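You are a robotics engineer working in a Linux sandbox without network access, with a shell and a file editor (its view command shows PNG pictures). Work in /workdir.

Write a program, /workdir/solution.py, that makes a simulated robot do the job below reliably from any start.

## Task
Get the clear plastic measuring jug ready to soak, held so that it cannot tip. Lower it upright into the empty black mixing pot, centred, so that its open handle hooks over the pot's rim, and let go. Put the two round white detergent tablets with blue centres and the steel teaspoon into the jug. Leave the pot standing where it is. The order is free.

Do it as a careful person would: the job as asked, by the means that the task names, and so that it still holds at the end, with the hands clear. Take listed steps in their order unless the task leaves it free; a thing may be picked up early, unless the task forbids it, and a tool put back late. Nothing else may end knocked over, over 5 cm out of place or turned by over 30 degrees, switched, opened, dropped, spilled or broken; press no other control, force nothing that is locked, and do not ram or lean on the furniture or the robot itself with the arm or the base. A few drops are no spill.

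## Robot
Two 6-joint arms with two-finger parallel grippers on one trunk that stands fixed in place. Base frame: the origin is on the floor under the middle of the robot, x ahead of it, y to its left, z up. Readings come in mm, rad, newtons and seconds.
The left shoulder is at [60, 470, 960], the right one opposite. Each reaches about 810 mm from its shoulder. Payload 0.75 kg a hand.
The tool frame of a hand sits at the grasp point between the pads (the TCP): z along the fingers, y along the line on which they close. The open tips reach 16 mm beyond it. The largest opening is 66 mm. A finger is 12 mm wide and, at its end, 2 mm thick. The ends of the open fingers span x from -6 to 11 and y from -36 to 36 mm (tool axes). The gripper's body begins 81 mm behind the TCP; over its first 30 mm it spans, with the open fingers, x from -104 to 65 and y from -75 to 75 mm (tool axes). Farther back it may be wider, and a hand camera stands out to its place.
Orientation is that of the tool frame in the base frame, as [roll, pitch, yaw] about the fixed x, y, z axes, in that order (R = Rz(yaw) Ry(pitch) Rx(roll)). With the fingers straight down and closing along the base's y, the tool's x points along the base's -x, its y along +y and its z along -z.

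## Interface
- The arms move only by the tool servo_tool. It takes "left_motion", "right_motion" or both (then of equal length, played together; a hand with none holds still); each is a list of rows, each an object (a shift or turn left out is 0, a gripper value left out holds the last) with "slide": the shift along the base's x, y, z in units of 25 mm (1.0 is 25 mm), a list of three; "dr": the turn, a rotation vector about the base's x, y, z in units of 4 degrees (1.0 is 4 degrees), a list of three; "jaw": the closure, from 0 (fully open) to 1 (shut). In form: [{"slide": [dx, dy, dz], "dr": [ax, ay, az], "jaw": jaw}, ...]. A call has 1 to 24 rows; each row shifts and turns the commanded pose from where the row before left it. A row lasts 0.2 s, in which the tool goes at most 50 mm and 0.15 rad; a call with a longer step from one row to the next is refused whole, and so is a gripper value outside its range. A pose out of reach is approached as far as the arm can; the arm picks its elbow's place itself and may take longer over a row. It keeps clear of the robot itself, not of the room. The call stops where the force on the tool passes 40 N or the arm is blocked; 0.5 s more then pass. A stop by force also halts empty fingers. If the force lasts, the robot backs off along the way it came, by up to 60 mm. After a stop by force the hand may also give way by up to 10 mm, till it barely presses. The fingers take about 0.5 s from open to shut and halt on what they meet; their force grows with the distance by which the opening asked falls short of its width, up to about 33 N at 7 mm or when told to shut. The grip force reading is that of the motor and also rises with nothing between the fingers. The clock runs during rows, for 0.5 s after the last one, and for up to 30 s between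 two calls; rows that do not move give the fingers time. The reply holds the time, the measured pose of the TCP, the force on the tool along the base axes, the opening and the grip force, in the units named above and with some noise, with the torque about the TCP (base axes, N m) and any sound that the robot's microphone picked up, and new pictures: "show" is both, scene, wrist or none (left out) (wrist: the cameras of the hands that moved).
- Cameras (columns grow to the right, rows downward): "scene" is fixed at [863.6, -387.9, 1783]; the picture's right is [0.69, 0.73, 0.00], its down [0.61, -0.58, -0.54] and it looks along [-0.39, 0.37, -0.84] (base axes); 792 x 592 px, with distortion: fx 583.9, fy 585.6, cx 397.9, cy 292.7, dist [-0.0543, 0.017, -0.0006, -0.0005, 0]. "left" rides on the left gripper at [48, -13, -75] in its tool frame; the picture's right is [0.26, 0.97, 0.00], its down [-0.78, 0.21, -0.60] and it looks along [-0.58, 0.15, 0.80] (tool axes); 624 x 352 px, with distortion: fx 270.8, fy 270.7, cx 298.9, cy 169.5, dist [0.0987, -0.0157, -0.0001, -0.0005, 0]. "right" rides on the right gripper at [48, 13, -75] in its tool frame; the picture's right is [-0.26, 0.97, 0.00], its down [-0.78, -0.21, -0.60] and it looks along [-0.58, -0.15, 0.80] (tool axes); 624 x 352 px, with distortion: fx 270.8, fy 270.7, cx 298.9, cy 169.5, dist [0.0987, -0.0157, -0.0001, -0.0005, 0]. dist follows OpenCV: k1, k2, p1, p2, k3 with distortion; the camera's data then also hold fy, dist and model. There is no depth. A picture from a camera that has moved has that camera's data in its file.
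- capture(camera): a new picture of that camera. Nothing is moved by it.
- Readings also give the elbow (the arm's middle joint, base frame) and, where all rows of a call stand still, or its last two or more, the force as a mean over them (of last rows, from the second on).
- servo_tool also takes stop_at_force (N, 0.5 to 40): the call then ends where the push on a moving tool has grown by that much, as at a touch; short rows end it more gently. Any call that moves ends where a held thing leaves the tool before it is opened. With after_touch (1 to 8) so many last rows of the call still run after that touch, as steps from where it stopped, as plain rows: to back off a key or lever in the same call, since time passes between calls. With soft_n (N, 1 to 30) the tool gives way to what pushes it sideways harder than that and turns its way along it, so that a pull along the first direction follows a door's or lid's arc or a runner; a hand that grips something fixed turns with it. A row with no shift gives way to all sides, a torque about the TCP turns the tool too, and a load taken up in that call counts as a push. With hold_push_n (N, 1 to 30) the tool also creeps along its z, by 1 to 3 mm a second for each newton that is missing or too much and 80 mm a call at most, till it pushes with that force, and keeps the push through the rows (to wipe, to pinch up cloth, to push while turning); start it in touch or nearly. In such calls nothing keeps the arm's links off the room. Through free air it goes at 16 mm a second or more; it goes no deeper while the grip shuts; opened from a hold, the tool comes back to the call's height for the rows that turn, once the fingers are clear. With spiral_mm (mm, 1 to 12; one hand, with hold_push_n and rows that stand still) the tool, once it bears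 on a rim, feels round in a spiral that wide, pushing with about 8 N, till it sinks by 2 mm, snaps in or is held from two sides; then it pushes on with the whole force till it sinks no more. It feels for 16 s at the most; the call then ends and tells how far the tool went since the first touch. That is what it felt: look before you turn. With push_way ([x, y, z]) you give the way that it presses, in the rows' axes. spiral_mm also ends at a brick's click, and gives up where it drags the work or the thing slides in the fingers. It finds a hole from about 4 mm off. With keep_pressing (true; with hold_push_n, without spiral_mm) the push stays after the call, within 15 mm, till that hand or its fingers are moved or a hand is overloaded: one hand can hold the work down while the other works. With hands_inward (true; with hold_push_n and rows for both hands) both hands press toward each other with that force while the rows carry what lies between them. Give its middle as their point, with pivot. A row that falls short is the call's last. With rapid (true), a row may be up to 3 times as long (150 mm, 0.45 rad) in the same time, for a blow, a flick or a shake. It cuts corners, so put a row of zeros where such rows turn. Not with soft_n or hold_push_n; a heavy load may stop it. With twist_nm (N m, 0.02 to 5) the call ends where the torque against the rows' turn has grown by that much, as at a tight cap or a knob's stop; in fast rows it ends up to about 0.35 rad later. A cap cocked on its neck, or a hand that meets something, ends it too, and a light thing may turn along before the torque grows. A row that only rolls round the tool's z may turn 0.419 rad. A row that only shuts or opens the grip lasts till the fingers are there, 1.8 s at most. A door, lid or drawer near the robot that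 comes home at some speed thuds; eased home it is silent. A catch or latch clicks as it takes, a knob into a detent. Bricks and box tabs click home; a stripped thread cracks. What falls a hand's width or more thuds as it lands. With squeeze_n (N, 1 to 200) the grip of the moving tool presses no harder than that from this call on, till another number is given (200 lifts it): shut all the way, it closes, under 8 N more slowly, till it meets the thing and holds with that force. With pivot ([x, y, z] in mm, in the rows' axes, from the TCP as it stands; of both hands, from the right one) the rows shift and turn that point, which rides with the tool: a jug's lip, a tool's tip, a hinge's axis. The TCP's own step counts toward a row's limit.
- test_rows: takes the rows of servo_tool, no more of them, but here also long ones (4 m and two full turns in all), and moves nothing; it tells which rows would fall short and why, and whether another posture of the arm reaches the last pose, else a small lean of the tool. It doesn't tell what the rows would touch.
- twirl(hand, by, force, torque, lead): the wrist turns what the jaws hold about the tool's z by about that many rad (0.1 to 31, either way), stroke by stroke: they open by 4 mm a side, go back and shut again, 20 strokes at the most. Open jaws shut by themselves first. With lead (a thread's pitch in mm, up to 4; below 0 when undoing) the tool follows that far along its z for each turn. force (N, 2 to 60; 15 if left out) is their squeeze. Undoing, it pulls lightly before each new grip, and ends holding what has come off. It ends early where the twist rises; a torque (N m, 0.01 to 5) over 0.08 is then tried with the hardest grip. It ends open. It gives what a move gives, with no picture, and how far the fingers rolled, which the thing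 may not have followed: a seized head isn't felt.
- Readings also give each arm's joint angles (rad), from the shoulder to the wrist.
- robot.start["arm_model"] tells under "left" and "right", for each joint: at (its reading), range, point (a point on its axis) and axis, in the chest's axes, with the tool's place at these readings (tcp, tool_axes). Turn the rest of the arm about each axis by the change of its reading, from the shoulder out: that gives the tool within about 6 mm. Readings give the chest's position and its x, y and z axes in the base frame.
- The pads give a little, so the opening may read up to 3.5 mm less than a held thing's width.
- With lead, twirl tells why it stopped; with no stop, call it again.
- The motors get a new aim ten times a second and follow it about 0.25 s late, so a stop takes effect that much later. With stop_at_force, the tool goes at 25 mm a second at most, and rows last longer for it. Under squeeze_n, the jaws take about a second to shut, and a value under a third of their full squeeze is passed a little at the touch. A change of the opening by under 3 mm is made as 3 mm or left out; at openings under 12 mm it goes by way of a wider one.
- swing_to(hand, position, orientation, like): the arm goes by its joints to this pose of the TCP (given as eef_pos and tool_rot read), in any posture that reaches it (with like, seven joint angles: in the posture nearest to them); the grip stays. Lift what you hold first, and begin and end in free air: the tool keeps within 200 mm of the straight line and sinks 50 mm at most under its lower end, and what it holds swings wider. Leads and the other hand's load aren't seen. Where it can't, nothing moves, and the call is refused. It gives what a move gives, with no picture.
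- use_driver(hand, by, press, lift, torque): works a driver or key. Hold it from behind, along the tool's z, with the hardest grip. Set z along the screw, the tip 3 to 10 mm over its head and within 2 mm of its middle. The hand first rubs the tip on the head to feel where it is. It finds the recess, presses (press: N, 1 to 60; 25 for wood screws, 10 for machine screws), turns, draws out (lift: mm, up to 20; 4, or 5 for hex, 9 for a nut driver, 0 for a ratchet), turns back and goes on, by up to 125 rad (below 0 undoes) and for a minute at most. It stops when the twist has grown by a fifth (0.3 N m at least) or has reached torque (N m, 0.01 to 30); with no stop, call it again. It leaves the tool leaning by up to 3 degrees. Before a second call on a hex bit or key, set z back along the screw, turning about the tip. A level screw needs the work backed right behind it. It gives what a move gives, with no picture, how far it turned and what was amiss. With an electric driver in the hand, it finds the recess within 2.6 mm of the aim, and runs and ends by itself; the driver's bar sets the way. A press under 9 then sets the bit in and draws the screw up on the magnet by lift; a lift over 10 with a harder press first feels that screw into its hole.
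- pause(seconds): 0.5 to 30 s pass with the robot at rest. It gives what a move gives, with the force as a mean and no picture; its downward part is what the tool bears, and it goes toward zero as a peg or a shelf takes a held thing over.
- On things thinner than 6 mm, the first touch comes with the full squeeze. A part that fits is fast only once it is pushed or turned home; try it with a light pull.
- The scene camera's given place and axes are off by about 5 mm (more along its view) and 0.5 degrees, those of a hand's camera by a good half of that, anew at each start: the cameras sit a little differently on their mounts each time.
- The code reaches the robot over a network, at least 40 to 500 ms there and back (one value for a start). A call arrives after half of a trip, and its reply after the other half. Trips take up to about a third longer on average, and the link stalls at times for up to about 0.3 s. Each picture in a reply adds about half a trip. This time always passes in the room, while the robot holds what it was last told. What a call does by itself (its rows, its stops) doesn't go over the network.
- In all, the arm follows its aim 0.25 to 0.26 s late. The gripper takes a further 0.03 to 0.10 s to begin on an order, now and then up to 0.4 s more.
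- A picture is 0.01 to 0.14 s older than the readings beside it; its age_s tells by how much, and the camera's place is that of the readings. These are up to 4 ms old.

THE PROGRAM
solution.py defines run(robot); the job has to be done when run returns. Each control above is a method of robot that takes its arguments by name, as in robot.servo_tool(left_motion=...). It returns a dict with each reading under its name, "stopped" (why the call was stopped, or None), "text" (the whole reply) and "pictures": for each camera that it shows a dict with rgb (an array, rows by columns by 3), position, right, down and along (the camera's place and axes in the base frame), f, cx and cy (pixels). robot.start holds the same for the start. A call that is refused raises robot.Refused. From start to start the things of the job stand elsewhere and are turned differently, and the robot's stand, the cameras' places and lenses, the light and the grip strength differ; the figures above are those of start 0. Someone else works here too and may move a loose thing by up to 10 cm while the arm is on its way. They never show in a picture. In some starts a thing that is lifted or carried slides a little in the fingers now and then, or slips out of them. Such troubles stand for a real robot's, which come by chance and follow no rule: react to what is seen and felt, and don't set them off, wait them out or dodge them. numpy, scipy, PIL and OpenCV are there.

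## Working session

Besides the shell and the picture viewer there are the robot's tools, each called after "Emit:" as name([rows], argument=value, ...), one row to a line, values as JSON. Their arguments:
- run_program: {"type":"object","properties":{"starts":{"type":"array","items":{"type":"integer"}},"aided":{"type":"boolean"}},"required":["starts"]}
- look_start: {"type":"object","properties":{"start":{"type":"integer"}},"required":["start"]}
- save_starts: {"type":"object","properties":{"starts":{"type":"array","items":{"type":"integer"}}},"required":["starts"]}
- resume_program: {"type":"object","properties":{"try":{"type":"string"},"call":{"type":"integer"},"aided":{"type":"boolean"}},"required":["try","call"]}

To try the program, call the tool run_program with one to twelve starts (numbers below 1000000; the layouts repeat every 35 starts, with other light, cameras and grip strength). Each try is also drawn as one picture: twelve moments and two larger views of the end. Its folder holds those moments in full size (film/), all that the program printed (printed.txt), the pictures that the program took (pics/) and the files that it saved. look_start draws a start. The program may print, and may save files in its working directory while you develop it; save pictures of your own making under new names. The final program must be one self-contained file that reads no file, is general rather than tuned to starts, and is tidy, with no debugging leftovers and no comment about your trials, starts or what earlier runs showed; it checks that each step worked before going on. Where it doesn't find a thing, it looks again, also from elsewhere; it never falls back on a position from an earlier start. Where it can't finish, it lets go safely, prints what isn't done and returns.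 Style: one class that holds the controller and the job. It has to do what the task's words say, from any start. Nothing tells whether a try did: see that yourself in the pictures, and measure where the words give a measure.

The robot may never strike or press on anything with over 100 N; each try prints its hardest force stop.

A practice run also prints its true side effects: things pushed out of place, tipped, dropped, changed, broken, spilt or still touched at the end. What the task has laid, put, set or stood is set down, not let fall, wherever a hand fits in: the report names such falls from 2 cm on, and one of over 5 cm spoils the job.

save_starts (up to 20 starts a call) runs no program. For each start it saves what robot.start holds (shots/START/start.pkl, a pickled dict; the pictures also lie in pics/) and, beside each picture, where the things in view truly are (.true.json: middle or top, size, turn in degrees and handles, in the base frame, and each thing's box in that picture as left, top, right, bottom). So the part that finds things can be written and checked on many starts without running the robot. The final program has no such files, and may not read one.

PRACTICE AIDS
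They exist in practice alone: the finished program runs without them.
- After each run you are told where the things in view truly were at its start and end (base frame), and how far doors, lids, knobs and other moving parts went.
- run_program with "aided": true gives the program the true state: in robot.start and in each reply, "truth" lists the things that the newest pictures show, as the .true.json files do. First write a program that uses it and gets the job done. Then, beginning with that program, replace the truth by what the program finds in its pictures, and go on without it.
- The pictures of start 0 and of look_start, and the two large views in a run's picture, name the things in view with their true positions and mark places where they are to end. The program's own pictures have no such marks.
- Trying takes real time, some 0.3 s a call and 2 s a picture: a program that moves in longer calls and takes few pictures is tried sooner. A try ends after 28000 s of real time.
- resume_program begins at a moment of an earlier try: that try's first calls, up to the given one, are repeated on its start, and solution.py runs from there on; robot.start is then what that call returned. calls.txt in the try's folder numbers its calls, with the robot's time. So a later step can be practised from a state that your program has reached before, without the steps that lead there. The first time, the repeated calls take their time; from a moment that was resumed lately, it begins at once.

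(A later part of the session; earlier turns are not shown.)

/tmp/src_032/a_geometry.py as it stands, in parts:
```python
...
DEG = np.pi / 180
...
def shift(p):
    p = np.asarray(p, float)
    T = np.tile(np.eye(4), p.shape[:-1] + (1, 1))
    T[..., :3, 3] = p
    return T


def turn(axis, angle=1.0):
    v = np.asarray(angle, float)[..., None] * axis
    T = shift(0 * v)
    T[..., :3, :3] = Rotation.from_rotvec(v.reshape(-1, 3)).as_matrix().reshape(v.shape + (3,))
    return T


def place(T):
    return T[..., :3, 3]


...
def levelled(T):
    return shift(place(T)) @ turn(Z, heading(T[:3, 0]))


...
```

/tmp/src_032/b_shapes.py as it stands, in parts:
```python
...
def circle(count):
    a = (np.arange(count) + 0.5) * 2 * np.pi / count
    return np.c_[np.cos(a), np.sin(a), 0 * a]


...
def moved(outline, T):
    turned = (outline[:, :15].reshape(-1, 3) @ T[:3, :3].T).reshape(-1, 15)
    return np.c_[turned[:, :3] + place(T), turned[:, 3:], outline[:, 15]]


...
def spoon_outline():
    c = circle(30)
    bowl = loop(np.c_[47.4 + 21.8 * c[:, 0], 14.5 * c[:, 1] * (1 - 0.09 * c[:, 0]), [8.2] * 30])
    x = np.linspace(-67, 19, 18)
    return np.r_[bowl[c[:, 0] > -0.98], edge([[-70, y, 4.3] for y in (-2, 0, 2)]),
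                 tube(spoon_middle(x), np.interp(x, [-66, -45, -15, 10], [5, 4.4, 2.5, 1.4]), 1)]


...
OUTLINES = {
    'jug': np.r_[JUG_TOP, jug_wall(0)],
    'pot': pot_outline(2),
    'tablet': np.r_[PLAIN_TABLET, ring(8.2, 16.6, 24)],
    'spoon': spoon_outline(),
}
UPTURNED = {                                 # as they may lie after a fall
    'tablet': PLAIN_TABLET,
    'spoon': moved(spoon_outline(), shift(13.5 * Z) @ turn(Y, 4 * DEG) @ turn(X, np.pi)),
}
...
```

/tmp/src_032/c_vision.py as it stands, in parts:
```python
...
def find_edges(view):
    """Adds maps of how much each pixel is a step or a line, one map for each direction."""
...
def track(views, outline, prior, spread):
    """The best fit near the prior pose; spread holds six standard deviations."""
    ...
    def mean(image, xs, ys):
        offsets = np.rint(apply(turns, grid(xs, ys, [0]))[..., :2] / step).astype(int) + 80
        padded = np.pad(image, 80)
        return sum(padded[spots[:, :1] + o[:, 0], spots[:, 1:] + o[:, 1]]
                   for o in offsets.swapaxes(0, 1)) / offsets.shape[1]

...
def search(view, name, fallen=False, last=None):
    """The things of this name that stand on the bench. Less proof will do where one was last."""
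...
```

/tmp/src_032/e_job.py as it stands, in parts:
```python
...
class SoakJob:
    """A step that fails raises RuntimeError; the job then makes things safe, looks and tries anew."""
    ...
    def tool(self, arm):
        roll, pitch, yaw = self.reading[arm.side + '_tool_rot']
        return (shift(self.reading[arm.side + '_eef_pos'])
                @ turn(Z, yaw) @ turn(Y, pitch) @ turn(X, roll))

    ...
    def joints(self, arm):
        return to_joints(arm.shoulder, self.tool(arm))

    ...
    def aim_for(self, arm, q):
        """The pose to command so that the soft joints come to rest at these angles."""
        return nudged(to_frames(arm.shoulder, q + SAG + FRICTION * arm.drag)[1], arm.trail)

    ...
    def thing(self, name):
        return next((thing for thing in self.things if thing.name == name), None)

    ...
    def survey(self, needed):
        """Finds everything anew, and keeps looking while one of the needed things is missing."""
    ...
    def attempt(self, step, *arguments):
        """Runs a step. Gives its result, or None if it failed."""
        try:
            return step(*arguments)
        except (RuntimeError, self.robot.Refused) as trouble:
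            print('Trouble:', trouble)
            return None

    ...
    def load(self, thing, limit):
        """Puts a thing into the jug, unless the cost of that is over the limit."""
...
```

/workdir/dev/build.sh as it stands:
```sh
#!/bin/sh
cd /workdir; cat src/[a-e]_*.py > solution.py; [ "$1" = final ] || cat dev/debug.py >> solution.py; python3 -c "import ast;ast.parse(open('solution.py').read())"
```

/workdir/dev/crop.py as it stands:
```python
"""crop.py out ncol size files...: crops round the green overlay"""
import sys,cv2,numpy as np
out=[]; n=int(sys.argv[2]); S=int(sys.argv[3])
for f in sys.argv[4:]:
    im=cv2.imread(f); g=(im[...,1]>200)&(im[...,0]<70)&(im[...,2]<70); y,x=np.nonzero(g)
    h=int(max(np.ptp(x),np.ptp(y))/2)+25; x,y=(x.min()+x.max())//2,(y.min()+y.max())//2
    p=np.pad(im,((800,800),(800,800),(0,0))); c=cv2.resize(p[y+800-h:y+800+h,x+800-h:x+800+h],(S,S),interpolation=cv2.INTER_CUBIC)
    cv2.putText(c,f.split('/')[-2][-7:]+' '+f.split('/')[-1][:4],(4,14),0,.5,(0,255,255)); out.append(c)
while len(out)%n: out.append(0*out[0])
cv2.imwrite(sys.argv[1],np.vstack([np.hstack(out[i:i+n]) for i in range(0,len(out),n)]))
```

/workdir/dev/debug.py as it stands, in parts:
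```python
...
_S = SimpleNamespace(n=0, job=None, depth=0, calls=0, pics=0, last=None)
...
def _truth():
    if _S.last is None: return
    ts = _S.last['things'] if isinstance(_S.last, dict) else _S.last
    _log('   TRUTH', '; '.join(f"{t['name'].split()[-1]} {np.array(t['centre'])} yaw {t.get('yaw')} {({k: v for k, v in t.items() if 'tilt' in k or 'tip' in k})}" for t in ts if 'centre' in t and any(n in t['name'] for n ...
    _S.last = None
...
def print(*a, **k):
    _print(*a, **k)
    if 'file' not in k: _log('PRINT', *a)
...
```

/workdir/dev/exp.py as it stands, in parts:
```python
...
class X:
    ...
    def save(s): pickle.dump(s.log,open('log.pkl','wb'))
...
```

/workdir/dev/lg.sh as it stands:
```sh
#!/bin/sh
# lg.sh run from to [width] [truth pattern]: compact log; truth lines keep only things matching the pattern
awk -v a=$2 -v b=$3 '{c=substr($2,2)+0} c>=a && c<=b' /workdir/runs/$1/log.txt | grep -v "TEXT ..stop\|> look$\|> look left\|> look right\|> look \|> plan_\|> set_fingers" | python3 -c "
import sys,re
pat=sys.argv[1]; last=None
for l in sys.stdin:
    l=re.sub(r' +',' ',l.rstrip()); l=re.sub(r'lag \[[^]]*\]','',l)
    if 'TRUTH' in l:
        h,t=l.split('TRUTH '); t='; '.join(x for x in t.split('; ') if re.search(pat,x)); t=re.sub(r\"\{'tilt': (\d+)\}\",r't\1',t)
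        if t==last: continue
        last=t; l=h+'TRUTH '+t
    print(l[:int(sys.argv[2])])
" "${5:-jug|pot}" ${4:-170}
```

```bash
cd /workdir; python3 - <<'E'
import glob,re
import numpy as np
for f in sorted(glob.glob('runs/0[23]*_start*/log.txt')):
    L=open(f).read().split('\n')
    side=None; rec=[]
    for i,l in enumerate(L):
        m=re.search(r'> (glide|travel|feel_down) (left|right)',l)
        if m: side=m.group(2)
        m=re.search(r'lag \[([^]]*)\]',l)
        if m: rec.append((i,side,np.array(m.group(1).split(),float)))
    for i,l in enumerate(L):
        m=re.search(r'STOPPED.*\((left|right) hand\): the (\w+)',l)
        if m:
            s=m.group(1)
            b=[r[2][:3] for r in rec if r[0]<i and r[1]==s][-4:]
            a=[r[2][:3] for r in rec if r[0]>i and r[1]==s][2:6]
            if b and a and f>'runs/026': print(f[5:-8],m.group(2),s,np.round(np.mean(b,0),1),np.round(np.mean(a,0),1))
E
```

```text
026_start100 held right [ 1.3 -0.4  1.6] [1.8 1.3 1.2]
026_start100 held right [1.3 2.1 6.2] [2.3 1.5 5.1]
026_start102 held right [2.  3.  1.4] [3.2 3.4 5.2]
026_start102 held right [3.2 3.4 5.2] [ 4.3  3.9 14.3]
026_start102 held right [ 4.3  3.9 14.3] [ 3.8  3.2 21. ]
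026_start104 held left [ 0.9 -4.  -2.4] [ 3.3 -3.5  0.2]
026_start109 held left [ 1.8 -3.2 -1. ] [ 2.3 -3.3  0. ]
026_start111 held left [ 0.4 -0.6  0.3] [-0.2  0.2  2.9]
028_start110 held left [0.5 0.3 1.4] [2.  0.5 0.2]
028_start110 held left [1.5 0.1 1.2] [2.  0.2 1.9]
028_start110 held left [ 1.3 -2.6  3.2] [ 2.1 -2.6  6.2]
028_start110 held left [ 2.6 -3.4  3.2] [ 4.3 -2.8 -7. ]
028_start110 held left [ 4.1 -3.4 -3.2] [ 4.3 -1.6 -8.4]
028_start121 held left [ 1.4 -3.6 -2. ] [ 1.5 -4.2 -1. ]
028_start121 held right [ 1.6 -0.4  5.4] [ 0.8  1.8 13.6]
028_start121 held left [ 2.8 -1.5 -1.2] [ 0.4 -3.4  2.7]
028_start121 held right [ 0.8  2.4 14.4] [ 1.   1.6 19.9]
028_start126 force right [  2.6  -0.7 -10.6] [  1.6  -9.8 -29.6]
028_start128 held right [2.1 1.5 4.8] [2.6 2.4 4.5]
028_start137 held right [3.7 3.5 0.5] [4.7 3.6 1.4]
028_start145 held right [1.  1.3 2.4] [ 2.8  3.  -3.4]
029_start129 held left [ 1.1 -1.9 -1.6] [ 1.1 -1.8  1.7]
029_start130 held right [ 2.6  3.2 -1.1] [ 3.5  2.6 -2. ]
029_start130 held right [ 3.5  0.1 -5.2] [ 4.1  0.8 -0.1]
029_start135 held right [0.5 0.8 2.3] [0.5 1.8 5.1]
031_start30 held right [1.4 1.4 5.2] [1.8 1.8 7.8]
031_start7 held right [ 1.1 -0.8  4.1] [2.1 0.2 4.2]
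032_start143 held left [ 1.2  0.4 -0.1] [ 1.8 -0.4 -1.7]
032_start147 held right [1.5 0.4 1.5] [ 1.6 -0.4  3.5]
032_start197 held right [ 1.4  4.3 -0.2] [ 0.6  3.6 -1.8]
032_start215 held right [ 3.   3.  -1.3] [ 3.7  2.8 11.1]
032_start215 held right [4.4 3.1 9.6] [ 5.1  1.5 20.8]
032_start215 held right [ 6.1  1.3 21.8] [ 5.6  5.  31.6]
```

```bash
cd /workdir; grep -n "> grip right spoon" -A3 runs/032_start215/log.txt | grep -v "set_fingers\|^--" | sed -E 's/ +/ /g' | cut -c1-110; cat runs/0[23]*_start*/log.txt | grep -A2 "> grip .* spoon" | grep width | awk '{print $4}' | sort -n | tr '\n' ' '; cat dev/dragtest.py | head -40
```

```text
333: 241.8 c142 > grip right spoon [12.2 -3.5 15.5 | 138.2 -19.2 -163.6]
335- 243.1 c143 width 1.8 grip 32.4
336- 244.9 c144 > put_in_jug right
396: 291.2 c176 > grip right spoon [-8.8 -2.1 18.7 | 166.8 24.4 174.5]
398- 292.4 c177 width 4.6 grip 33.2
399- 294.2 c178 > put_in_jug right
459: 339.3 c212 > grip right spoon [-16.3 -3.0 16.4 | 148.4 -17.2 -169.7]
461- 340.3 c213 width 0.0 grip 25.5
462- 340.3 c213 PRINT Trouble: the spoon is not in the fingers
569: 426.8 c268 > grip right spoon [12.2 -2.2 16.2 | 153.8 -22.7 -169.3]
571- 428.1 c269 width 0.0 grip 24.0
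572- 428.1 c269 PRINT Trouble: the spoon is not in the fingers
625: 472.1 c303 > grip right spoon [-16.3 -3.3 16.3 | 145.4 -16.7 -168.8]
627- 473.4 c304 width 1.8 grip 32.4
628- 475.2 c305 PRINT Trouble: the right hand has not got where it was sent
689: 528.6 c347 > grip right spoon [12.3 -3.3 15.7 | 141.3 -20.0 -164.7]
691- 529.8 c348 width 0.0 grip 23.4
692- 529.8 c348 PRINT Trouble: the spoon is not in the fingers
782: 614.9 c410 > grip right spoon [-16.9 -4.1 15.8 | 137.0 -11.1 -169.8]
784- 616.1 c411 width 0.0 grip 25.3
785- 616.1 c411 PRINT Trouble: the spoon is not in the fingers
0.0 0.0 0.0 0.0 0.0 0.0 0.0 0.0 1.7 1.7 1.7 1.7 1.8 1.8 1.8 1.8 1.8 1.8 1.8 1.8 1.8 1.8 1.8 1.8 1.8 1.8 1.9 1.9 1.9 1.9 1.9 1.9 1.9 2.0 2.0 2.0 2.0 2.0 2.0 2.0 2.0 2.0 2.1 2.1 2.2 2.9 2.9 3.0 3.1 3.1 3.2 3.5 3.9 4.3 4.4 4.4 4.4 4.4 4.4 4.5 4.5 4.5 4.6 4.6 4.6 4.6 4.6 4.6 4.7 4.7 4.8 4.8 4.8 4.8 4.8 4.8 4.8 4.8 4.8 4.8 4.9 4.9 4.9 4.9 4.9 5.0 5.0 5.0 5.0 5.1 5.1 5.1 5.1 5.1 5.1 5.2 5.2 5.2 5.2 5.2 5.3 5.3 5.3 5.4 5.4 5.4 5.4 5.4 5.5 5.5 5.5 5.5 5.5 5.6 5.6 5.7 5.7 5.7 5.8 5.8 5.9 5.9 6.0 
# ======== DEV ONLY: drags things about
def _drags(self):
    self.survey({'tablet': 2, 'spoon': 1}); midst = self.midst; sh = self.arms[1].shoulder
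    def pick(name): return max((t for t in self.things if t.name == name), key=lambda t: place(t.pose)[0])
    for name, out in (('tablet', 1), ('tablet', 0), ('spoon', 0), ('spoon', 2)):
        th = pick(name); p = place(th.pose).copy()
        self.midst = {0: midst, 1: p + 55 * unit(np.array([1, .25, 0])), 2: p + [40, 0, 0]}[out]
        r = self.attempt(self.draw_in, th); T = self.tool(self.arms[1])
        if r is None: self.make_safe()
        self.survey({'tablet': 2, 'spoon': 1})
        now = min((t for t in self.things if t.name == name), key=lambda t: norm(place(t.pose) - p), default=None)
        print(name, r, 'from', int(norm(p - sh)), 'want', (self.midst - p)[:2].round(), 'got', now and (place(now.pose) - p)[:2].round(), 'tilt', int(np.degrees(np.arccos(-T[2, 2]))))
SoakJob.run = _drags
```

```bash
cd /workdir; cp solution.py /tmp/solution_032.py; cat > solution.py <<'E'
import cv2, numpy as np
def run(robot):
    ims=[]
    def shot():
        r=robot.capture(camera='right'); p=r['pictures']['right']
        ims.append(np.asarray(p['rgb'])[..., ::-1])
        t=r.get('truth'); ts=t['things'] if isinstance(t,dict) else t
        print([ (x['name'],x.get('centre'),x.get('yaw'),x.get('tilt')) for x in ts if 'spoon' in x['name']])
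    print(robot.start['right_eef_pos'], robot.start['right_width'])
    shot()
    for w in (8,4,0):
        r=robot.servo_tool(right_motion=[{'jaw':1-w/66},{}]); print(r['right_eef_pos'], r['right_width'], r['right_grasp_force']); shot()
    ims=[cv2.resize(i[60:300,120:480],None,fx=2,fy=2,interpolation=cv2.INTER_CUBIC) for i in ims]
    cv2.imwrite('m.jpg', np.vstack([np.hstack(ims[:2]),np.hstack(ims[2:])]))
E
```

```text
(no output)
```

Emit:
resume_program(try="032_start215", call=212, aided=true)

```text
start 215: the program ran to its end; ended at 343 s after 7 calls; force stops 0; side effects: none; picture: runs/033_start215/film.png
truly, at the start (base frame, mm): measuring jug middle [524.0, 85.0, 932.0], turned 51.0 degrees; mixing pot middle [416.0, -116.0, 927.0], turned 48.0 degrees; detergent tablet middle [643.0, -163.0, 868.0], turned 45.0 degrees; detergent tablet middle [514.0, -238.0, 868.0], turned 103.0 degrees; teaspoon middle [731.0, -242.0, 867.0], turned -91.0 degrees
truly, at the end (base frame, mm): measuring jug middle [431.0, -105.0, 964.0], turned 37.0 degrees; mixing pot middle [416.0, -116.0, 927.0], turned 49.0 degrees; detergent tablet middle [401.0, -93.0, 915.0], turned -45.0 degrees; detergent tablet middle [608.0, -252.0, 868.0], turned 86.0 degrees; teaspoon middle [606.0, -118.0, 868.0], turned -61.0 degrees; front right carcass screw middle [756.0, 20.0, 1023.0], slid to 0.0 (shut -1.0, open 23.0); back right carcass screw middle [883.0, -107.0, 1023.0], slid to 0.0 (shut -1.0, open 23.0); narrow carcass middle [940.0, 78.0, 926.0], turned 45.0 degrees; sealant gun rod middle [981.0, -230.0, 887.0], slid to -0.0 (shut -1.0, open 70.0); vice jaw middle [618.0, -528.0, 813.0], slid to -2.0 (shut -2.0, open 55.0); carcass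 side middle [940.0, 78.0, 1001.0], turned 45.0 degrees
truly, parts that move: front right carcass screw slides from -1 (shut) to 23 (open) mm: 0 at the start, 0 to 0 on the way, 0 at the end; back right carcass screw slides from -1 (shut) to 23 (open) mm: 0 at the start, 0 to 0 on the way, 0 at the end; vice jaw slides from -2 (shut) to 55 (open) mm: -2 at the start, -2 to -2 on the way, -2 at the end; vice handle turns from 0 (shut) to 4900 (open) degrees: 0 at the start, 0 to 0 on the way, 0 at the end; sealant gun rod slides from -1 (shut) to 70 (open) mm: -0 at the start, -0 to -0 on the way, -0 at the end; sealant gun trigger slides from 0 (shut) to 20 (open) mm: -0 at the start, -0 to -0 on the way, -0 at the end
[588.4, -113.8, 877.0] 12.2
[('teaspoon', [607.0, -117.0, 867.0], -62.0, 177)]
[588.9, -114.2, 875.8] 8.2 0.1
[('teaspoon', [606.0, -117.0, 866.0], -61.0, 175)]
[588.7, -114.6, 874.8] 3.4 0.1
[('teaspoon', [606.0, -117.0, 865.0], -61.0, 173)]
[588.5, -115.0, 873.3] 0.0 25.4
[('teaspoon', [606.0, -118.0, 868.0], -61.0, 176)]
```

View /workdir/runs/033_start215/m.jpg

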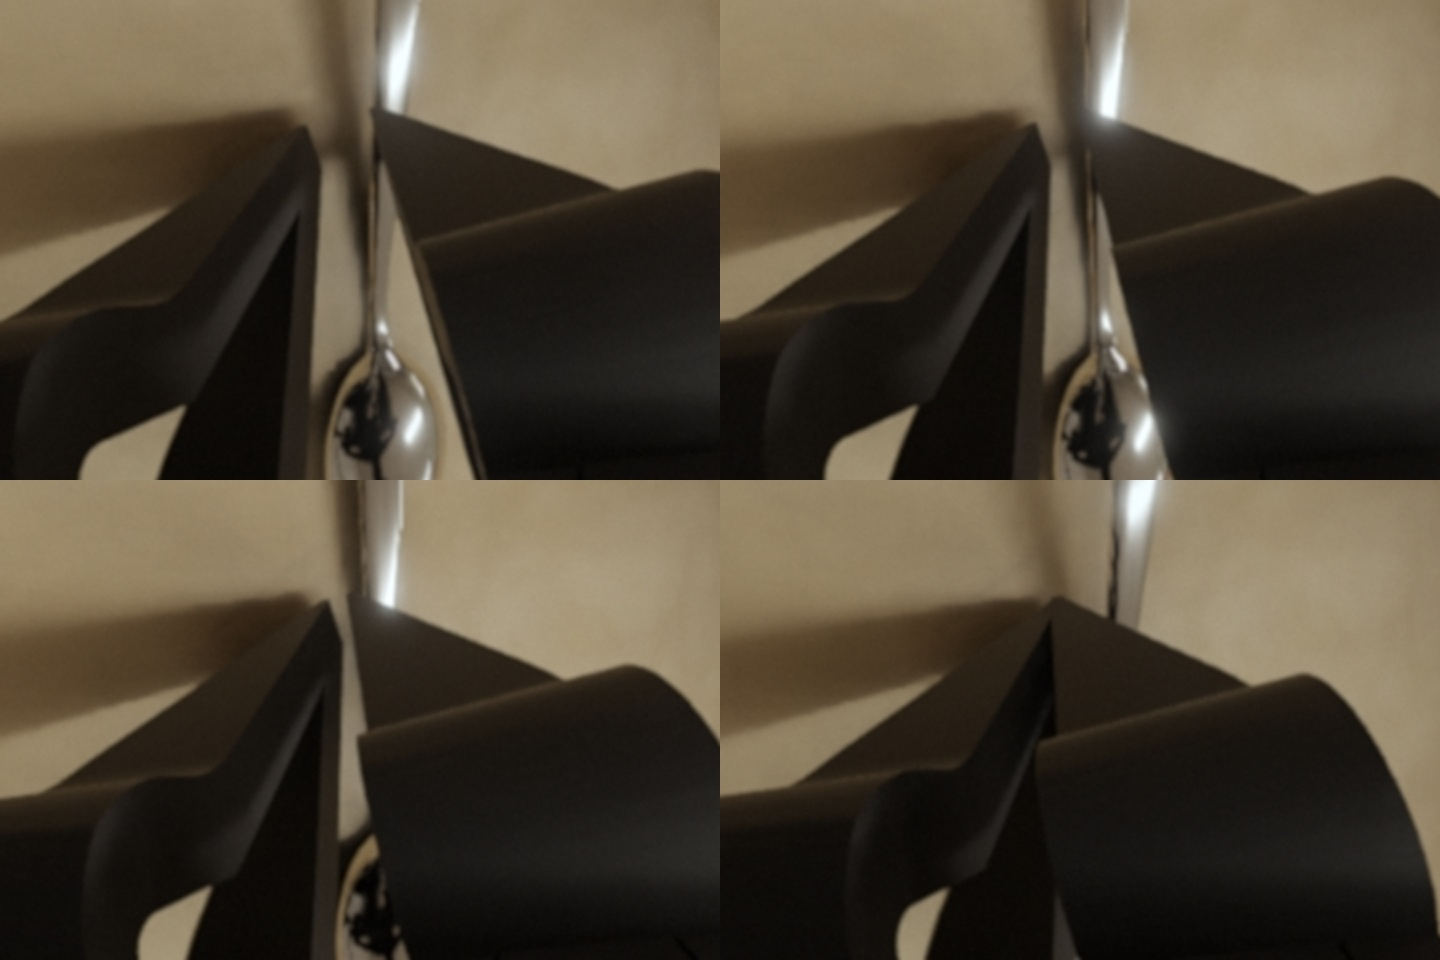

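```bash
cd /workdir; python3 dev/crop.py /tmp/m.jpg 2 700 runs/032_start215/d192.jpg runs/032_start215/d194.jpg runs/032_start215/d250.jpg runs/032_start215/d129.jpg 2>&1 | tail -1; sh dev/lg.sh 032_start215 246 270 150 spoon | grep -v "> "
```

```text
 404.3 c246 track spoon d246 q=0.74 [601.3 -119.0 852.2 | 0.4 0.4 -65.0] moved [-5.8 9.5 -6.8] [ 0.5 -0.1 -6.2]
 407.3 c247 at [-0.5 -2.1 -2.9] [0.5 0.1 0.1]  F [3.2 0.4 4.7] w 65.8
 407.3 c248 track spoon d248 q=0.69 [603.4 -116.3 850.4 | 0.1 0.6 -66.8] moved [ 2.1 2.6 -1.9] [ 0.1 0.4 -1.8]
 409.7 c249 at [ 1. -2. 0.5] [ 0.2 -0.2 -0.2]  F [-20.8 -10.1 2.3] w 65.8
 409.7 c250 track spoon d250 q=0.72 [603.8 -116.5 850.7 | -0.0 0.6 -66.9] moved [ 0.5 -0.2 0.3] [-0.1 0.1 -0.1]
 411.4 c251 width 25.9 grip 0.0
 415.7 c255 at [ 1.9 -1.8 4.6] [ 0. -0. -0.1]  F [-8.9 -4.5 1.2] w 25.5
 420.7 c261 at [ 1.9 -0. 12.8] [ 0.8 -0.5 -0.4]  F [5.5 0.7 9.7] w 26.2
 421.9 c262 width 13.0 grip 0.0
 426.8 c268 at [ 1.4 0.2 10.1] [ 0.9 -0.5 -0.4]  F [-4.3 -3.4 11.5] w 13.3
 428.1 c269 width 0.0 grip 24.0
 428.1 c269 PRINT Trouble: the spoon is not in the fingers
 429.7 c270 width 14.7 grip 0.0
```

View /tmp/m.jpg

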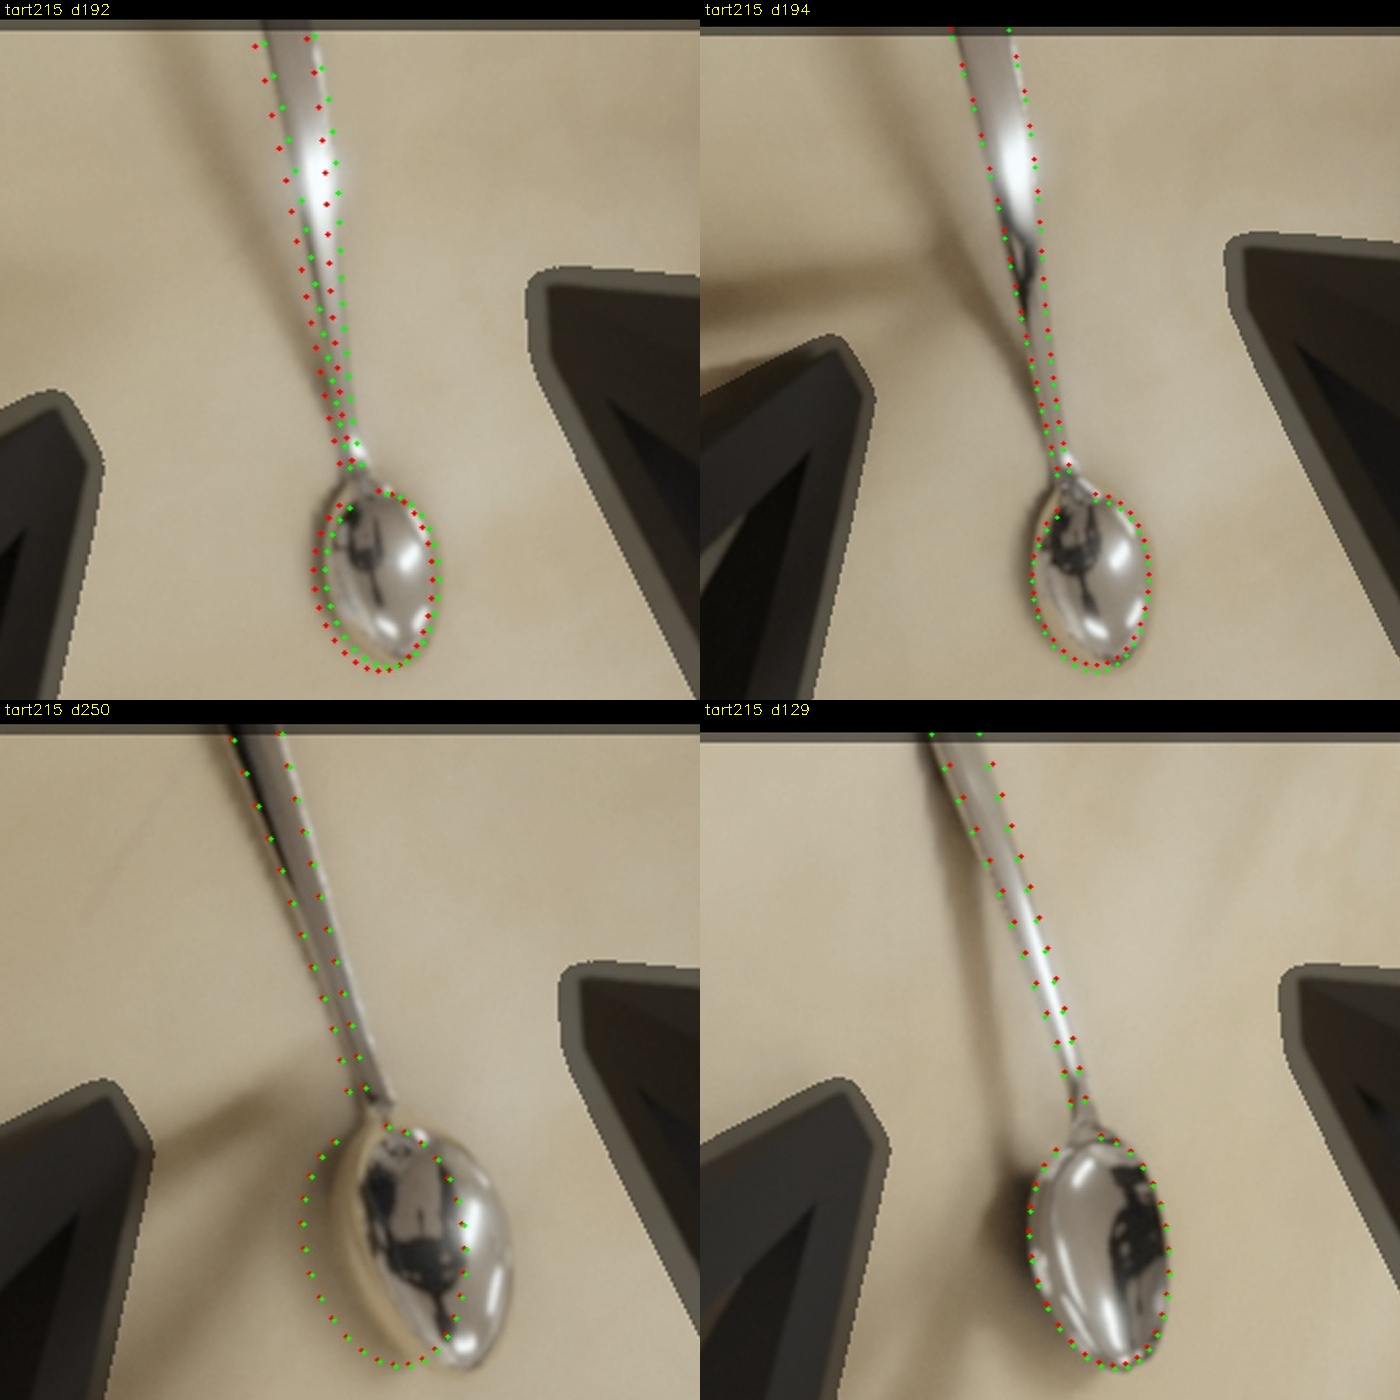

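```bash
cd /workdir; cat > dev/resumed.py <<'E'

# ======== DEV ONLY: goes on from a moment when the jug is in the pot and the spoon has fallen
_init0 = SoakJob.__init__
def _init(self, robot):
    st = dict(robot.start)
    import pickle
    first = pickle.load(open('/workdir/shots/%d/start.pkl' % _START, 'rb'))
    now = robot.start
    robot.start = first
    _init0(self, robot)
    robot.start = now; self.reading = now
    for arm in self.arms: arm.aim = self.aim_for(arm, self.joints(arm))
    self.lowerings = 1; self.fallen = {'spoon'}; self.left_to_do = {'tablet': 0, 'spoon': 1}
SoakJob.__init__ = _init
E
ls shots | tr '\n' ' ' | cut -c1-300; sed -n '182,186p' runs/032_start215/calls.txt; grep -rn "open(" dev/*.py | grep -i "start.pkl" | head -3
```

```text
0 1 10 11 12 13 14 15 16 17 18 19 2 20 21 22 23 24 25 26 27 28 29 3 30 31 32 33 34 35 36 37 38 39 4 5 6 7 8 9 
182 301.6 s servo_tool
183 304.8 s servo_tool
184 304.9 s capture
185 309.6 s servo_tool
186 312.9 s servo_tool
dev/cal1.py:6:    s=pickle.load(open(f'/workdir/shots/{i}/start.pkl','rb')); t=json.load(open(f'/workdir/shots/{i}/pics/000_scene.true.json'))['things']
dev/cal2.py:4:    s=pickle.load(open(f'/workdir/shots/{i}/start.pkl','rb'))
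dev/calib.py:41:    s=pickle.load(open(f'/workdir/shots/{i}/start.pkl','rb')); t=json.load(open(f'/workdir/shots/{i}/pics/000_scene.true.json'))['things']
```

```bash
cd /workdir; python3 -c "
import pickle
s=pickle.load(open('shots/0/start.pkl','rb')); print(s['arm_model']['left']['point'][1], s['arm_model']['right']['point'][1])
s=pickle.load(open('shots/5/start.pkl','rb')); print(s['arm_model']['left']['point'][1], s['chest position'])"
cat > dev/resumed.py <<'E'

# ======== DEV ONLY: goes on from a moment of an earlier try
_init0 = SoakJob.__init__
def _init(self, robot):
    now = dict(robot.servo_tool(left_motion=[{'jaw': 0}] * 3, right_motion=[{'jaw': 0}] * 3))
    now['pictures'] = {n: robot.capture(camera=n)['pictures'][n] for n in ('left', 'right', 'scene')}
    now['arm_model'] = {s: {'point': [None, [60, y, 0]]} for s, y in (('left', 470), ('right', -470))}
    robot.start = now
    _init0(self, robot)
    for arm in self.arms: arm.aim = self.aim_for(arm, self.joints(arm))
    vars(self).update(_STATE)
SoakJob.__init__ = _init
_STATE = {}
E
cat > dev/peek.py <<'E'

# ======== DEV ONLY: a picture after each step of a grasp
def _peek(name):
    f = getattr(SoakJob, name)
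    def g(self, arm, *a, **k):
        r = f(self, arm, *a, **k)
        if place(self.tool(arm))[2] < 900:
            p = self.robot.capture(camera=arm.side)['pictures'][arm.side]
            cv2.imwrite(f'p{_S.calls:03d}.jpg', cv2.resize(np.asarray(p['rgb'])[20:330, 110:500, ::-1], None, fx=2, fy=2, interpolation=cv2.INTER_CUBIC)); _truth()
        return r
    setattr(SoakJob, name, g)
for _n in ('glide', 'feel_down', 'set_fingers'): _peek(_n)
E
sh dev/build.sh; cat dev/resumed.py dev/peek.py >> solution.py; cat >> solution.py <<'E'
_STATE = dict(lowerings=1, fallen={'spoon'}, left_to_do={'tablet': 0, 'spoon': 1})
def _run(self):
    self.survey({'spoon': 1}); th = self.thing('spoon'); self.attempt(self.load, th, 1000)
SoakJob.run = _run
E
```

```text
[60.0, 470.0, 0.0] [60.0, -470.0, 0.0]
[60.0, 470.0, 0.0] [-0.1, 0.2, 959.9]
```

Emit:
resume_program(try="032_start215", call=184, aided=true)

```text
start 215: the program ran to its end; ended at 371 s after 53 calls; force stops 0; side effects: none; picture: runs/034_start215/film.png
truly, at the start (base frame, mm): measuring jug middle [524.0, 85.0, 932.0], turned 51.0 degrees; mixing pot middle [416.0, -116.0, 927.0], turned 48.0 degrees; detergent tablet middle [643.0, -163.0, 868.0], turned 45.0 degrees; detergent tablet middle [514.0, -238.0, 868.0], turned 103.0 degrees; teaspoon middle [731.0, -242.0, 867.0], turned -91.0 degrees
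truly, at the end (base frame, mm): measuring jug middle [431.0, -105.0, 963.0], turned 37.0 degrees; mixing pot middle [416.0, -116.0, 927.0], turned 49.0 degrees; detergent tablet middle [401.0, -93.0, 915.0], turned -45.0 degrees; detergent tablet middle [608.0, -252.0, 868.0], turned 86.0 degrees; teaspoon middle [412.0, -109.0, 946.0], turned 67.0 degrees; front right carcass screw middle [756.0, 20.0, 1023.0], slid to 0.0 (shut -1.0, open 23.0)
truly, parts that move: front right carcass screw slides from -1 (shut) to 23 (open) mm: 0 at the start, 0 to 0 on the way, 0 at the end; back right carcass screw slides from -1 (shut) to 23 (open) mm: 0 at the start, 0 to 0 on the way, 0 at the end; vice jaw slides from -2 (shut) to 55 (open) mm: -2 at the start, -2 to -2 on the way, -2 at the end; vice handle turns from 0 (shut) to 4900 (open) degrees: 0 at the start, 0 to 0 on the way, 0 at the end; sealant gun rod slides from -1 (shut) to 70 (open) mm: -0 at the start, -0 to -0 on the way, -0 at the end; sealant gun trigger slides from 0 (shut) to 20 (open) mm: -0 at the start, -0 to -0 on the way, -0 at the end
```

```bash
cd /workdir; sh dev/lg.sh 034_start215 10 42 150 spoon | grep -v " > "; ls runs/034_start215/p0*.jpg | tr '\n' ' '; python3 - <<'E'
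import cv2,glob,numpy as np
f=sorted(glob.glob('/workdir/runs/034_start215/p0*.jpg'))[-6:]
ims=[cv2.resize(cv2.imread(x),None,fx=.65,fy=.65) for x in f]
cv2.imwrite('/tmp/m.jpg',np.vstack([np.hstack(ims[:3]),np.hstack(ims[3:])]))
E
```

```text
 320.9 c10 at [-2.5 0.9 -5.3] [ 0.1 0.4 -0.2]  F [2.4 1.2 6.3] w 65.7
 320.9 c11 TRUTH teaspoon [ 598. -125. 868.] yaw -46.0 t176
 320.9 c11 track o67 d011 q=0.73 [596.2 -125.9 856.8 | -0.3 1.2 -46.6] moved [ 1.4 5. -1.7] [0.7 1. 1.1]
 323.4 c12 at [-1.1 -1.8 -0.8] [-0.1 -0.1 -0. ]  F [-4.3 -2. 2.7] w 65.7
 323.4 c13 track o67 d013 q=0.73 [601.2 -125.7 851.4 | -0.3 1.2 -46.6] moved [ 5. 0.3 -5.4] [-0. -0.1 0. ]
 325.9 c14 at [-0.8 -1.2 1.6] [-0.1 0.2 -0.3]  F [-20.9 -11.2 3. ] w 65.7
 325.9 c16 track o67 d016 q=0.73 [602.3 -126.4 851.9 | -0.3 1.1 -46.7] moved [ 1.1 -0.7 0.5] [-0.1 -0.1 -0.1]
 327.9 c17 width 25.6 grip 0.0
 332.4 c22 at [ 1. -0.3 3.9] [ 0.3 -0.5 0.1]  F [-20.7 -9.5 1.5] w 25.5
 337.5 c29 at [ 3. 0.7 12.2] [ 0.7 -0.8 -0.2]  F [-23.3 -13.2 6.3] w 25.8
 338.9 c31 width 12.8 grip 0.0
 338.9 c32 TRUTH teaspoon [ 601. -122. 868.] yaw -54.0 t176
 343.2 c37 at [2.3 0.9 8.4] [ 0.5 -0.4 -0.2]  F [-9.7 -7.7 8.5] w 12.0
 344.6 c39 width 1.8 grip 32.9
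 344.6 c40 TRUTH teaspoon [ 603. -118. 870.] yaw -39.0 t124
 346.6 c42 TRUTH teaspoon [ 594. -140. 898.] yaw -39.0 t122
 346.6 c42 track o67 d042 q=0.39 [589.8 -154.3 889.9 | -64.3 -0.9 -43.0] moved [ 0.3 -1.3 -0.5] [-3.9 0.5 3.2]
runs/034_start215/p015.jpg runs/034_start215/p018.jpg runs/034_start215/p023.jpg runs/034_start215/p030.jpg runs/034_start215/p032.jpg runs/034_start215/p038.jpg runs/034_start215/p040.jpg 
```

View /tmp/m.jpg

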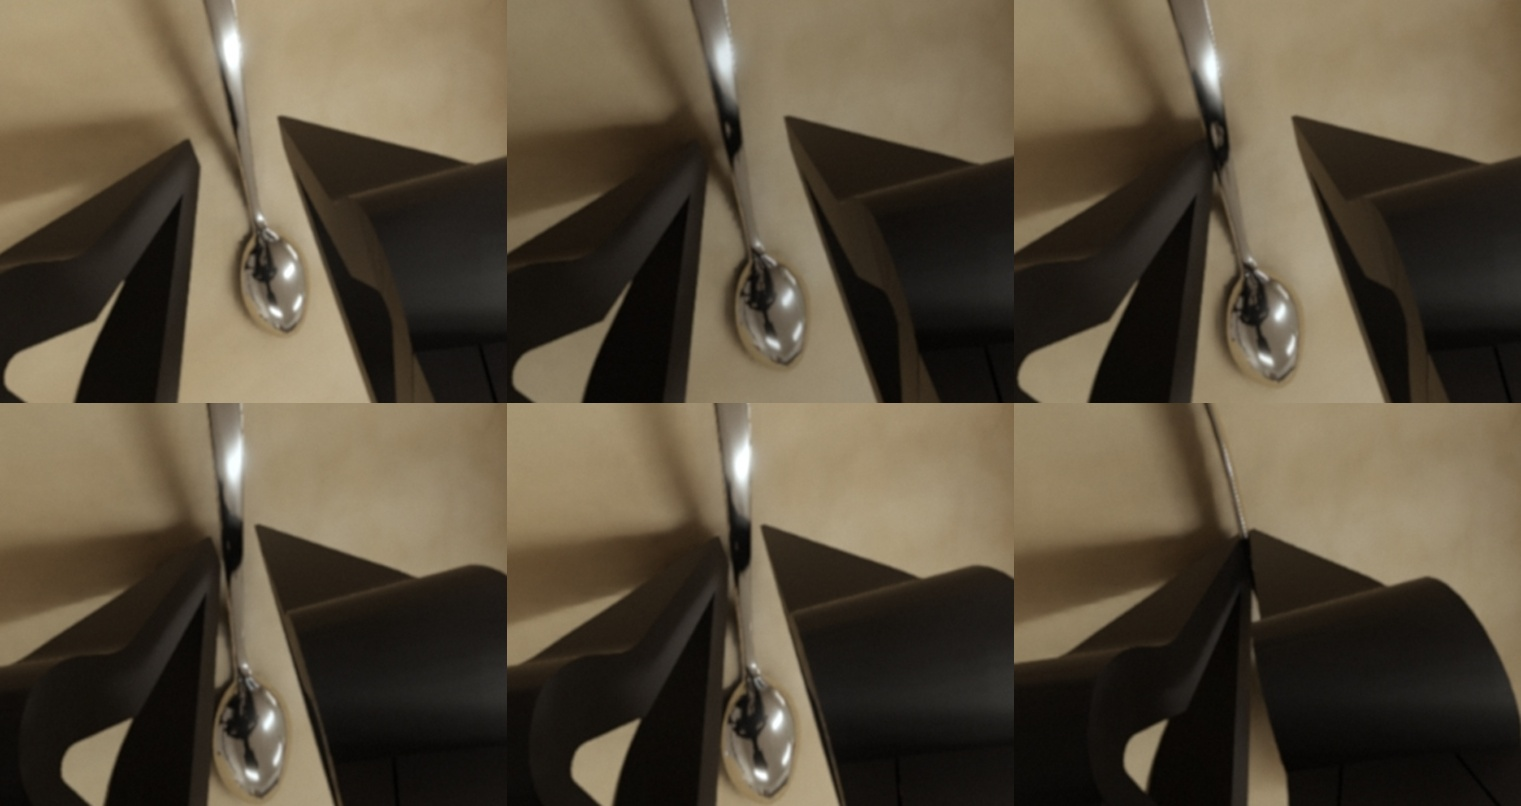

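```bash
cd /workdir; sh dev/build.sh final; cp solution.py /tmp/sol.py; cat > dev/flip.py <<'E'
import glob,re,pickle,sys,os
sys.path.insert(0,'/tmp')
from sol import *
def cases():
    out=[]
    for f in sorted(glob.glob('/workdir/runs/0[123]*_start*/log.txt')):
        d=os.path.dirname(f); tilt=None; inpick=False
        for l in open(f):
            m=re.search(r"teaspoon \[ *([\d.]+) +(-?[\d.]+) +([\d.]+)\] yaw \S+ \{'tilt': (\d+)",l)
            if m: tilt=int(m.group(4)) if float(m.group(3))<872 else None
            elif 'TRUTH' in l and 'teaspoon' in l: tilt=0
            if '> size_up' in l: inpick='spoon' in l; k=0
            if '> grip' in l or 'Trouble' in l: inpick=False
            m=re.search(r'track (spoon|o67) d(\d+)',l)
            if m and inpick:
                t=tilt
                if '032_start215' in d: t=176 if int(m.group(2))>184 else 0
                p=glob.glob(f'{d}/t{m.group(2)}_*_{m.group(1)}.pkl')
                if t is not None and p and k<3: out.append((sorted(p)[0],t>90,k))
                k+=1
    return out
def load(p):
    vs,name,outline,prior,spread,T,q=pickle.load(open(p,'rb')); v=vs[0]
    light=np.log(v['rgb'].astype(np.float32)+40)
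    v=SimpleNamespace(**v,bright=v['rgb'].max(2)>90,tones=np.dstack([light @ np.float32([0.3, 0.5, 0.2]), light[..., 2] - light[..., 0]]))
    return find_edges(v),prior,spread,T
if __name__=='__main__':
    C=cases(); print(len(C), sum(c[1] for c in C), sorted({c[0].split('/')[3] for c in C if c[1]}))
    pickle.dump(C,open('/tmp/flip.pkl','wb'))
E
python3 dev/flip.py
```

```text
422 84 ['023_start81', '023_start86', '023_start87', '024_start91', '024_start92', '024_start95', '024_start96', '032_start215', '034_start215']
```

```bash
cd /workdir; cat > dev/flip2.py <<'E'
from flip import *
C=pickle.load(open('/tmp/flip.pkl','rb'))
up=[c for c in C if c[1]]; ok=[c for c in C if not c[1]][::4]
def upturned(scale,lift,w):
    o=spoon_outline(); n=28
    n=int((circle(30)[:,0]>-0.98).sum())
    o[:n,0]=47.4+(o[:n,0]-47.4)*scale; o[:n,1]*=scale; o[:n,2]-=lift; o[:n,15]=w
    return moved(o, shift(13.5 * Z) @ turn(Y, 4 * DEG) @ turn(X, np.pi))
alts={'now':UPTURNED['spoon'],'s.9 l3':upturned(.9,3,1),'s.85 l4':upturned(.85,4,1)}
R=[]
for p,u,k in up+ok:
    v,prior,spread,T=load(p)
    sp=[5,5,5,.025,.025,.045]
    r=[track([v],o,levelled(T) if 0 else T,sp) for o in [OUTLINES['spoon'],*alts.values()]]
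    R.append([u,k]+[q for _,q in r]+[place(t)[2] for t,_ in r])
R=np.array(R,float); np.save('/tmp/flipR.npy',R); np.set_printoptions(precision=2,suppress=True,linewidth=150)
for k in range(3):
    for u in (1,0):
        r=R[(R[:,0]==u)&(R[:,1]==k)]
        print('look',k,'upturned' if u else 'upright',len(r),'q',r[:,2:6].mean(0),'says upturned',(r[:,3:6]>r[:,2:3]).mean(0),'z',r[:,6:].mean(0))
E
cd dev; time python3 flip2.py
```

```text
look 0 upturned 28 q [0.72 0.73 0.71 0.72] says upturned [0.5  0.43 0.5 ] z [852.78 853.94 853.66 853.  ]
look 0 upright 30 q [0.7  0.66 0.65 0.64] says upturned [0.03 0.07 0.1 ] z [856.26 855.57 856.27 856.02]
look 1 upturned 28 q [0.71 0.71 0.7  0.7 ] says upturned [0.54 0.39 0.39] z [851.49 854.92 854.72 854.34]
look 1 upright 29 q [0.7  0.61 0.61 0.61] says upturned [0.1 0.1 0.1] z [859.63 861.06 861.36 859.42]
look 2 upturned 28 q [0.69 0.71 0.7  0.69] says upturned [0.68 0.54 0.54] z [851.23 855.26 854.99 855.02]
look 2 upright 26 q [0.67 0.59 0.59 0.58] says upturned [0.12 0.12 0.12] z [858.74 859.93 858.54 859.28]
real	1m31.343s
user	1m30.934s
sys	0m0.204s
```

```bash
cd /workdir; awk '{c=substr($2,2)+0} c>=350' runs/032_start215/log.txt | grep -E "close_in|^ *[0-9.]+ c[0-9]+ +spoon|Trouble|feel_down|draw_in" -A0 | grep -v "^--" | sed -E 's/ +/ /g' | cut -c1-110
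```

```text
 538.3 c352 spoon [636.5 -103.1 859.1 | 0.0 0.0 -50.6]
 538.3 c352 > draw_in spoon
 546.8 c355 > close_in right spoon [47.0 -6.7 20.6 | 180.0 36.0 -90.0] 60 34
 558.1 c363 > feel_down right [656.8 -132.8 881.3 | 180.0 36.7 -140.2] 8 -10 6
 578.5 c380 spoon [647.0 -93.0 859.0 | 0.0 0.0 -48.1]
 590.2 c386 > close_in right spoon [-16.9 -4.1 15.8 | 137.0 -11.1 -169.8] 60 26
 604.3 c398 > feel_down right [635.3 -71.2 869.7 | 136.9 -10.8 141.6] 5 -10 6
 610.6 c405 > feel_down right [635.3 -71.2 869.7 | 136.9 -10.8 141.6] 5 -10 6
 616.1 c411 PRINT Trouble: the spoon is not in the fingers
 624.9 c415 spoon [667.3 -78.7 859.4 | 0.0 0.0 -58.9]
 624.9 c415 > draw_in spoon
 633.3 c418 > close_in right spoon [50.3 -9.1 19.7 | -180.0 48.0 -70.0] 60 34
 647.5 c427 > feel_down right [677.5 -110.6 879.9 | -179.0 48.7 -130.4] 8 -10 6
 662.5 c438 spoon [673.8 -76.4 859.4 | 0.0 0.0 -58.2]
 662.5 c438 > draw_in spoon
 670.7 c441 > close_in right spoon [48.7 -9.5 19.7 | 180.0 48.0 -80.0] 60 34
 684.3 c448 > feel_down right [688.5 -104.9 878.2 | 179.9 48.6 -138.2] 8 -10 6
 698.2 c457 spoon [678.4 -74.6 859.3 | 0.0 0.0 -57.7]
 698.2 c457 > draw_in spoon
 706.2 c460 > close_in right spoon [47.0 -9.7 19.7 | 180.0 48.0 -90.0] 60 34
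 723.9 c472 > feel_down right [694.1 -105.9 879.8 | -179.4 48.9 -145.7] 8 -10 6
 738.8 c482 spoon [682.3 -72.7 859.0 | 0.0 0.0 -57.5]
 738.8 c482 > draw_in spoon
 746.9 c485 > close_in right spoon [47.0 -9.7 19.7 | 180.0 48.0 -90.0] 60 34
 759.4 c492 > feel_down right [697.8 -104.0 879.8 | -179.4 49.5 -145.6] 8 -10 6
 774.2 c502 spoon [684.9 -70.3 859.4 | 0.0 0.0 -52.6]
 774.2 c502 > draw_in spoon
 782.3 c505 > close_in right spoon [48.9 -10.8 18.9 | 180.0 54.0 -80.0] 60 34
 794.4 c512 > feel_down right [700.0 -103.1 879.3 | -179.4 54.7 -132.7] 8 -10 6
 810.4 c523 spoon [690.1 -69.1 859.7 | 0.0 0.0 -51.6]
 810.4 c523 > draw_in spoon
 818.2 c526 > close_in right spoon [47.0 -11.0 18.9 | -180.0 54.0 -90.0] 60 34
 831.0 c534 > feel_down right [704.8 -98.8 877.3 | 178.7 54.0 -143.8] 8 -10 6
 846.6 c544 spoon [692.5 -65.1 859.0 | 0.0 0.0 -52.5]
```

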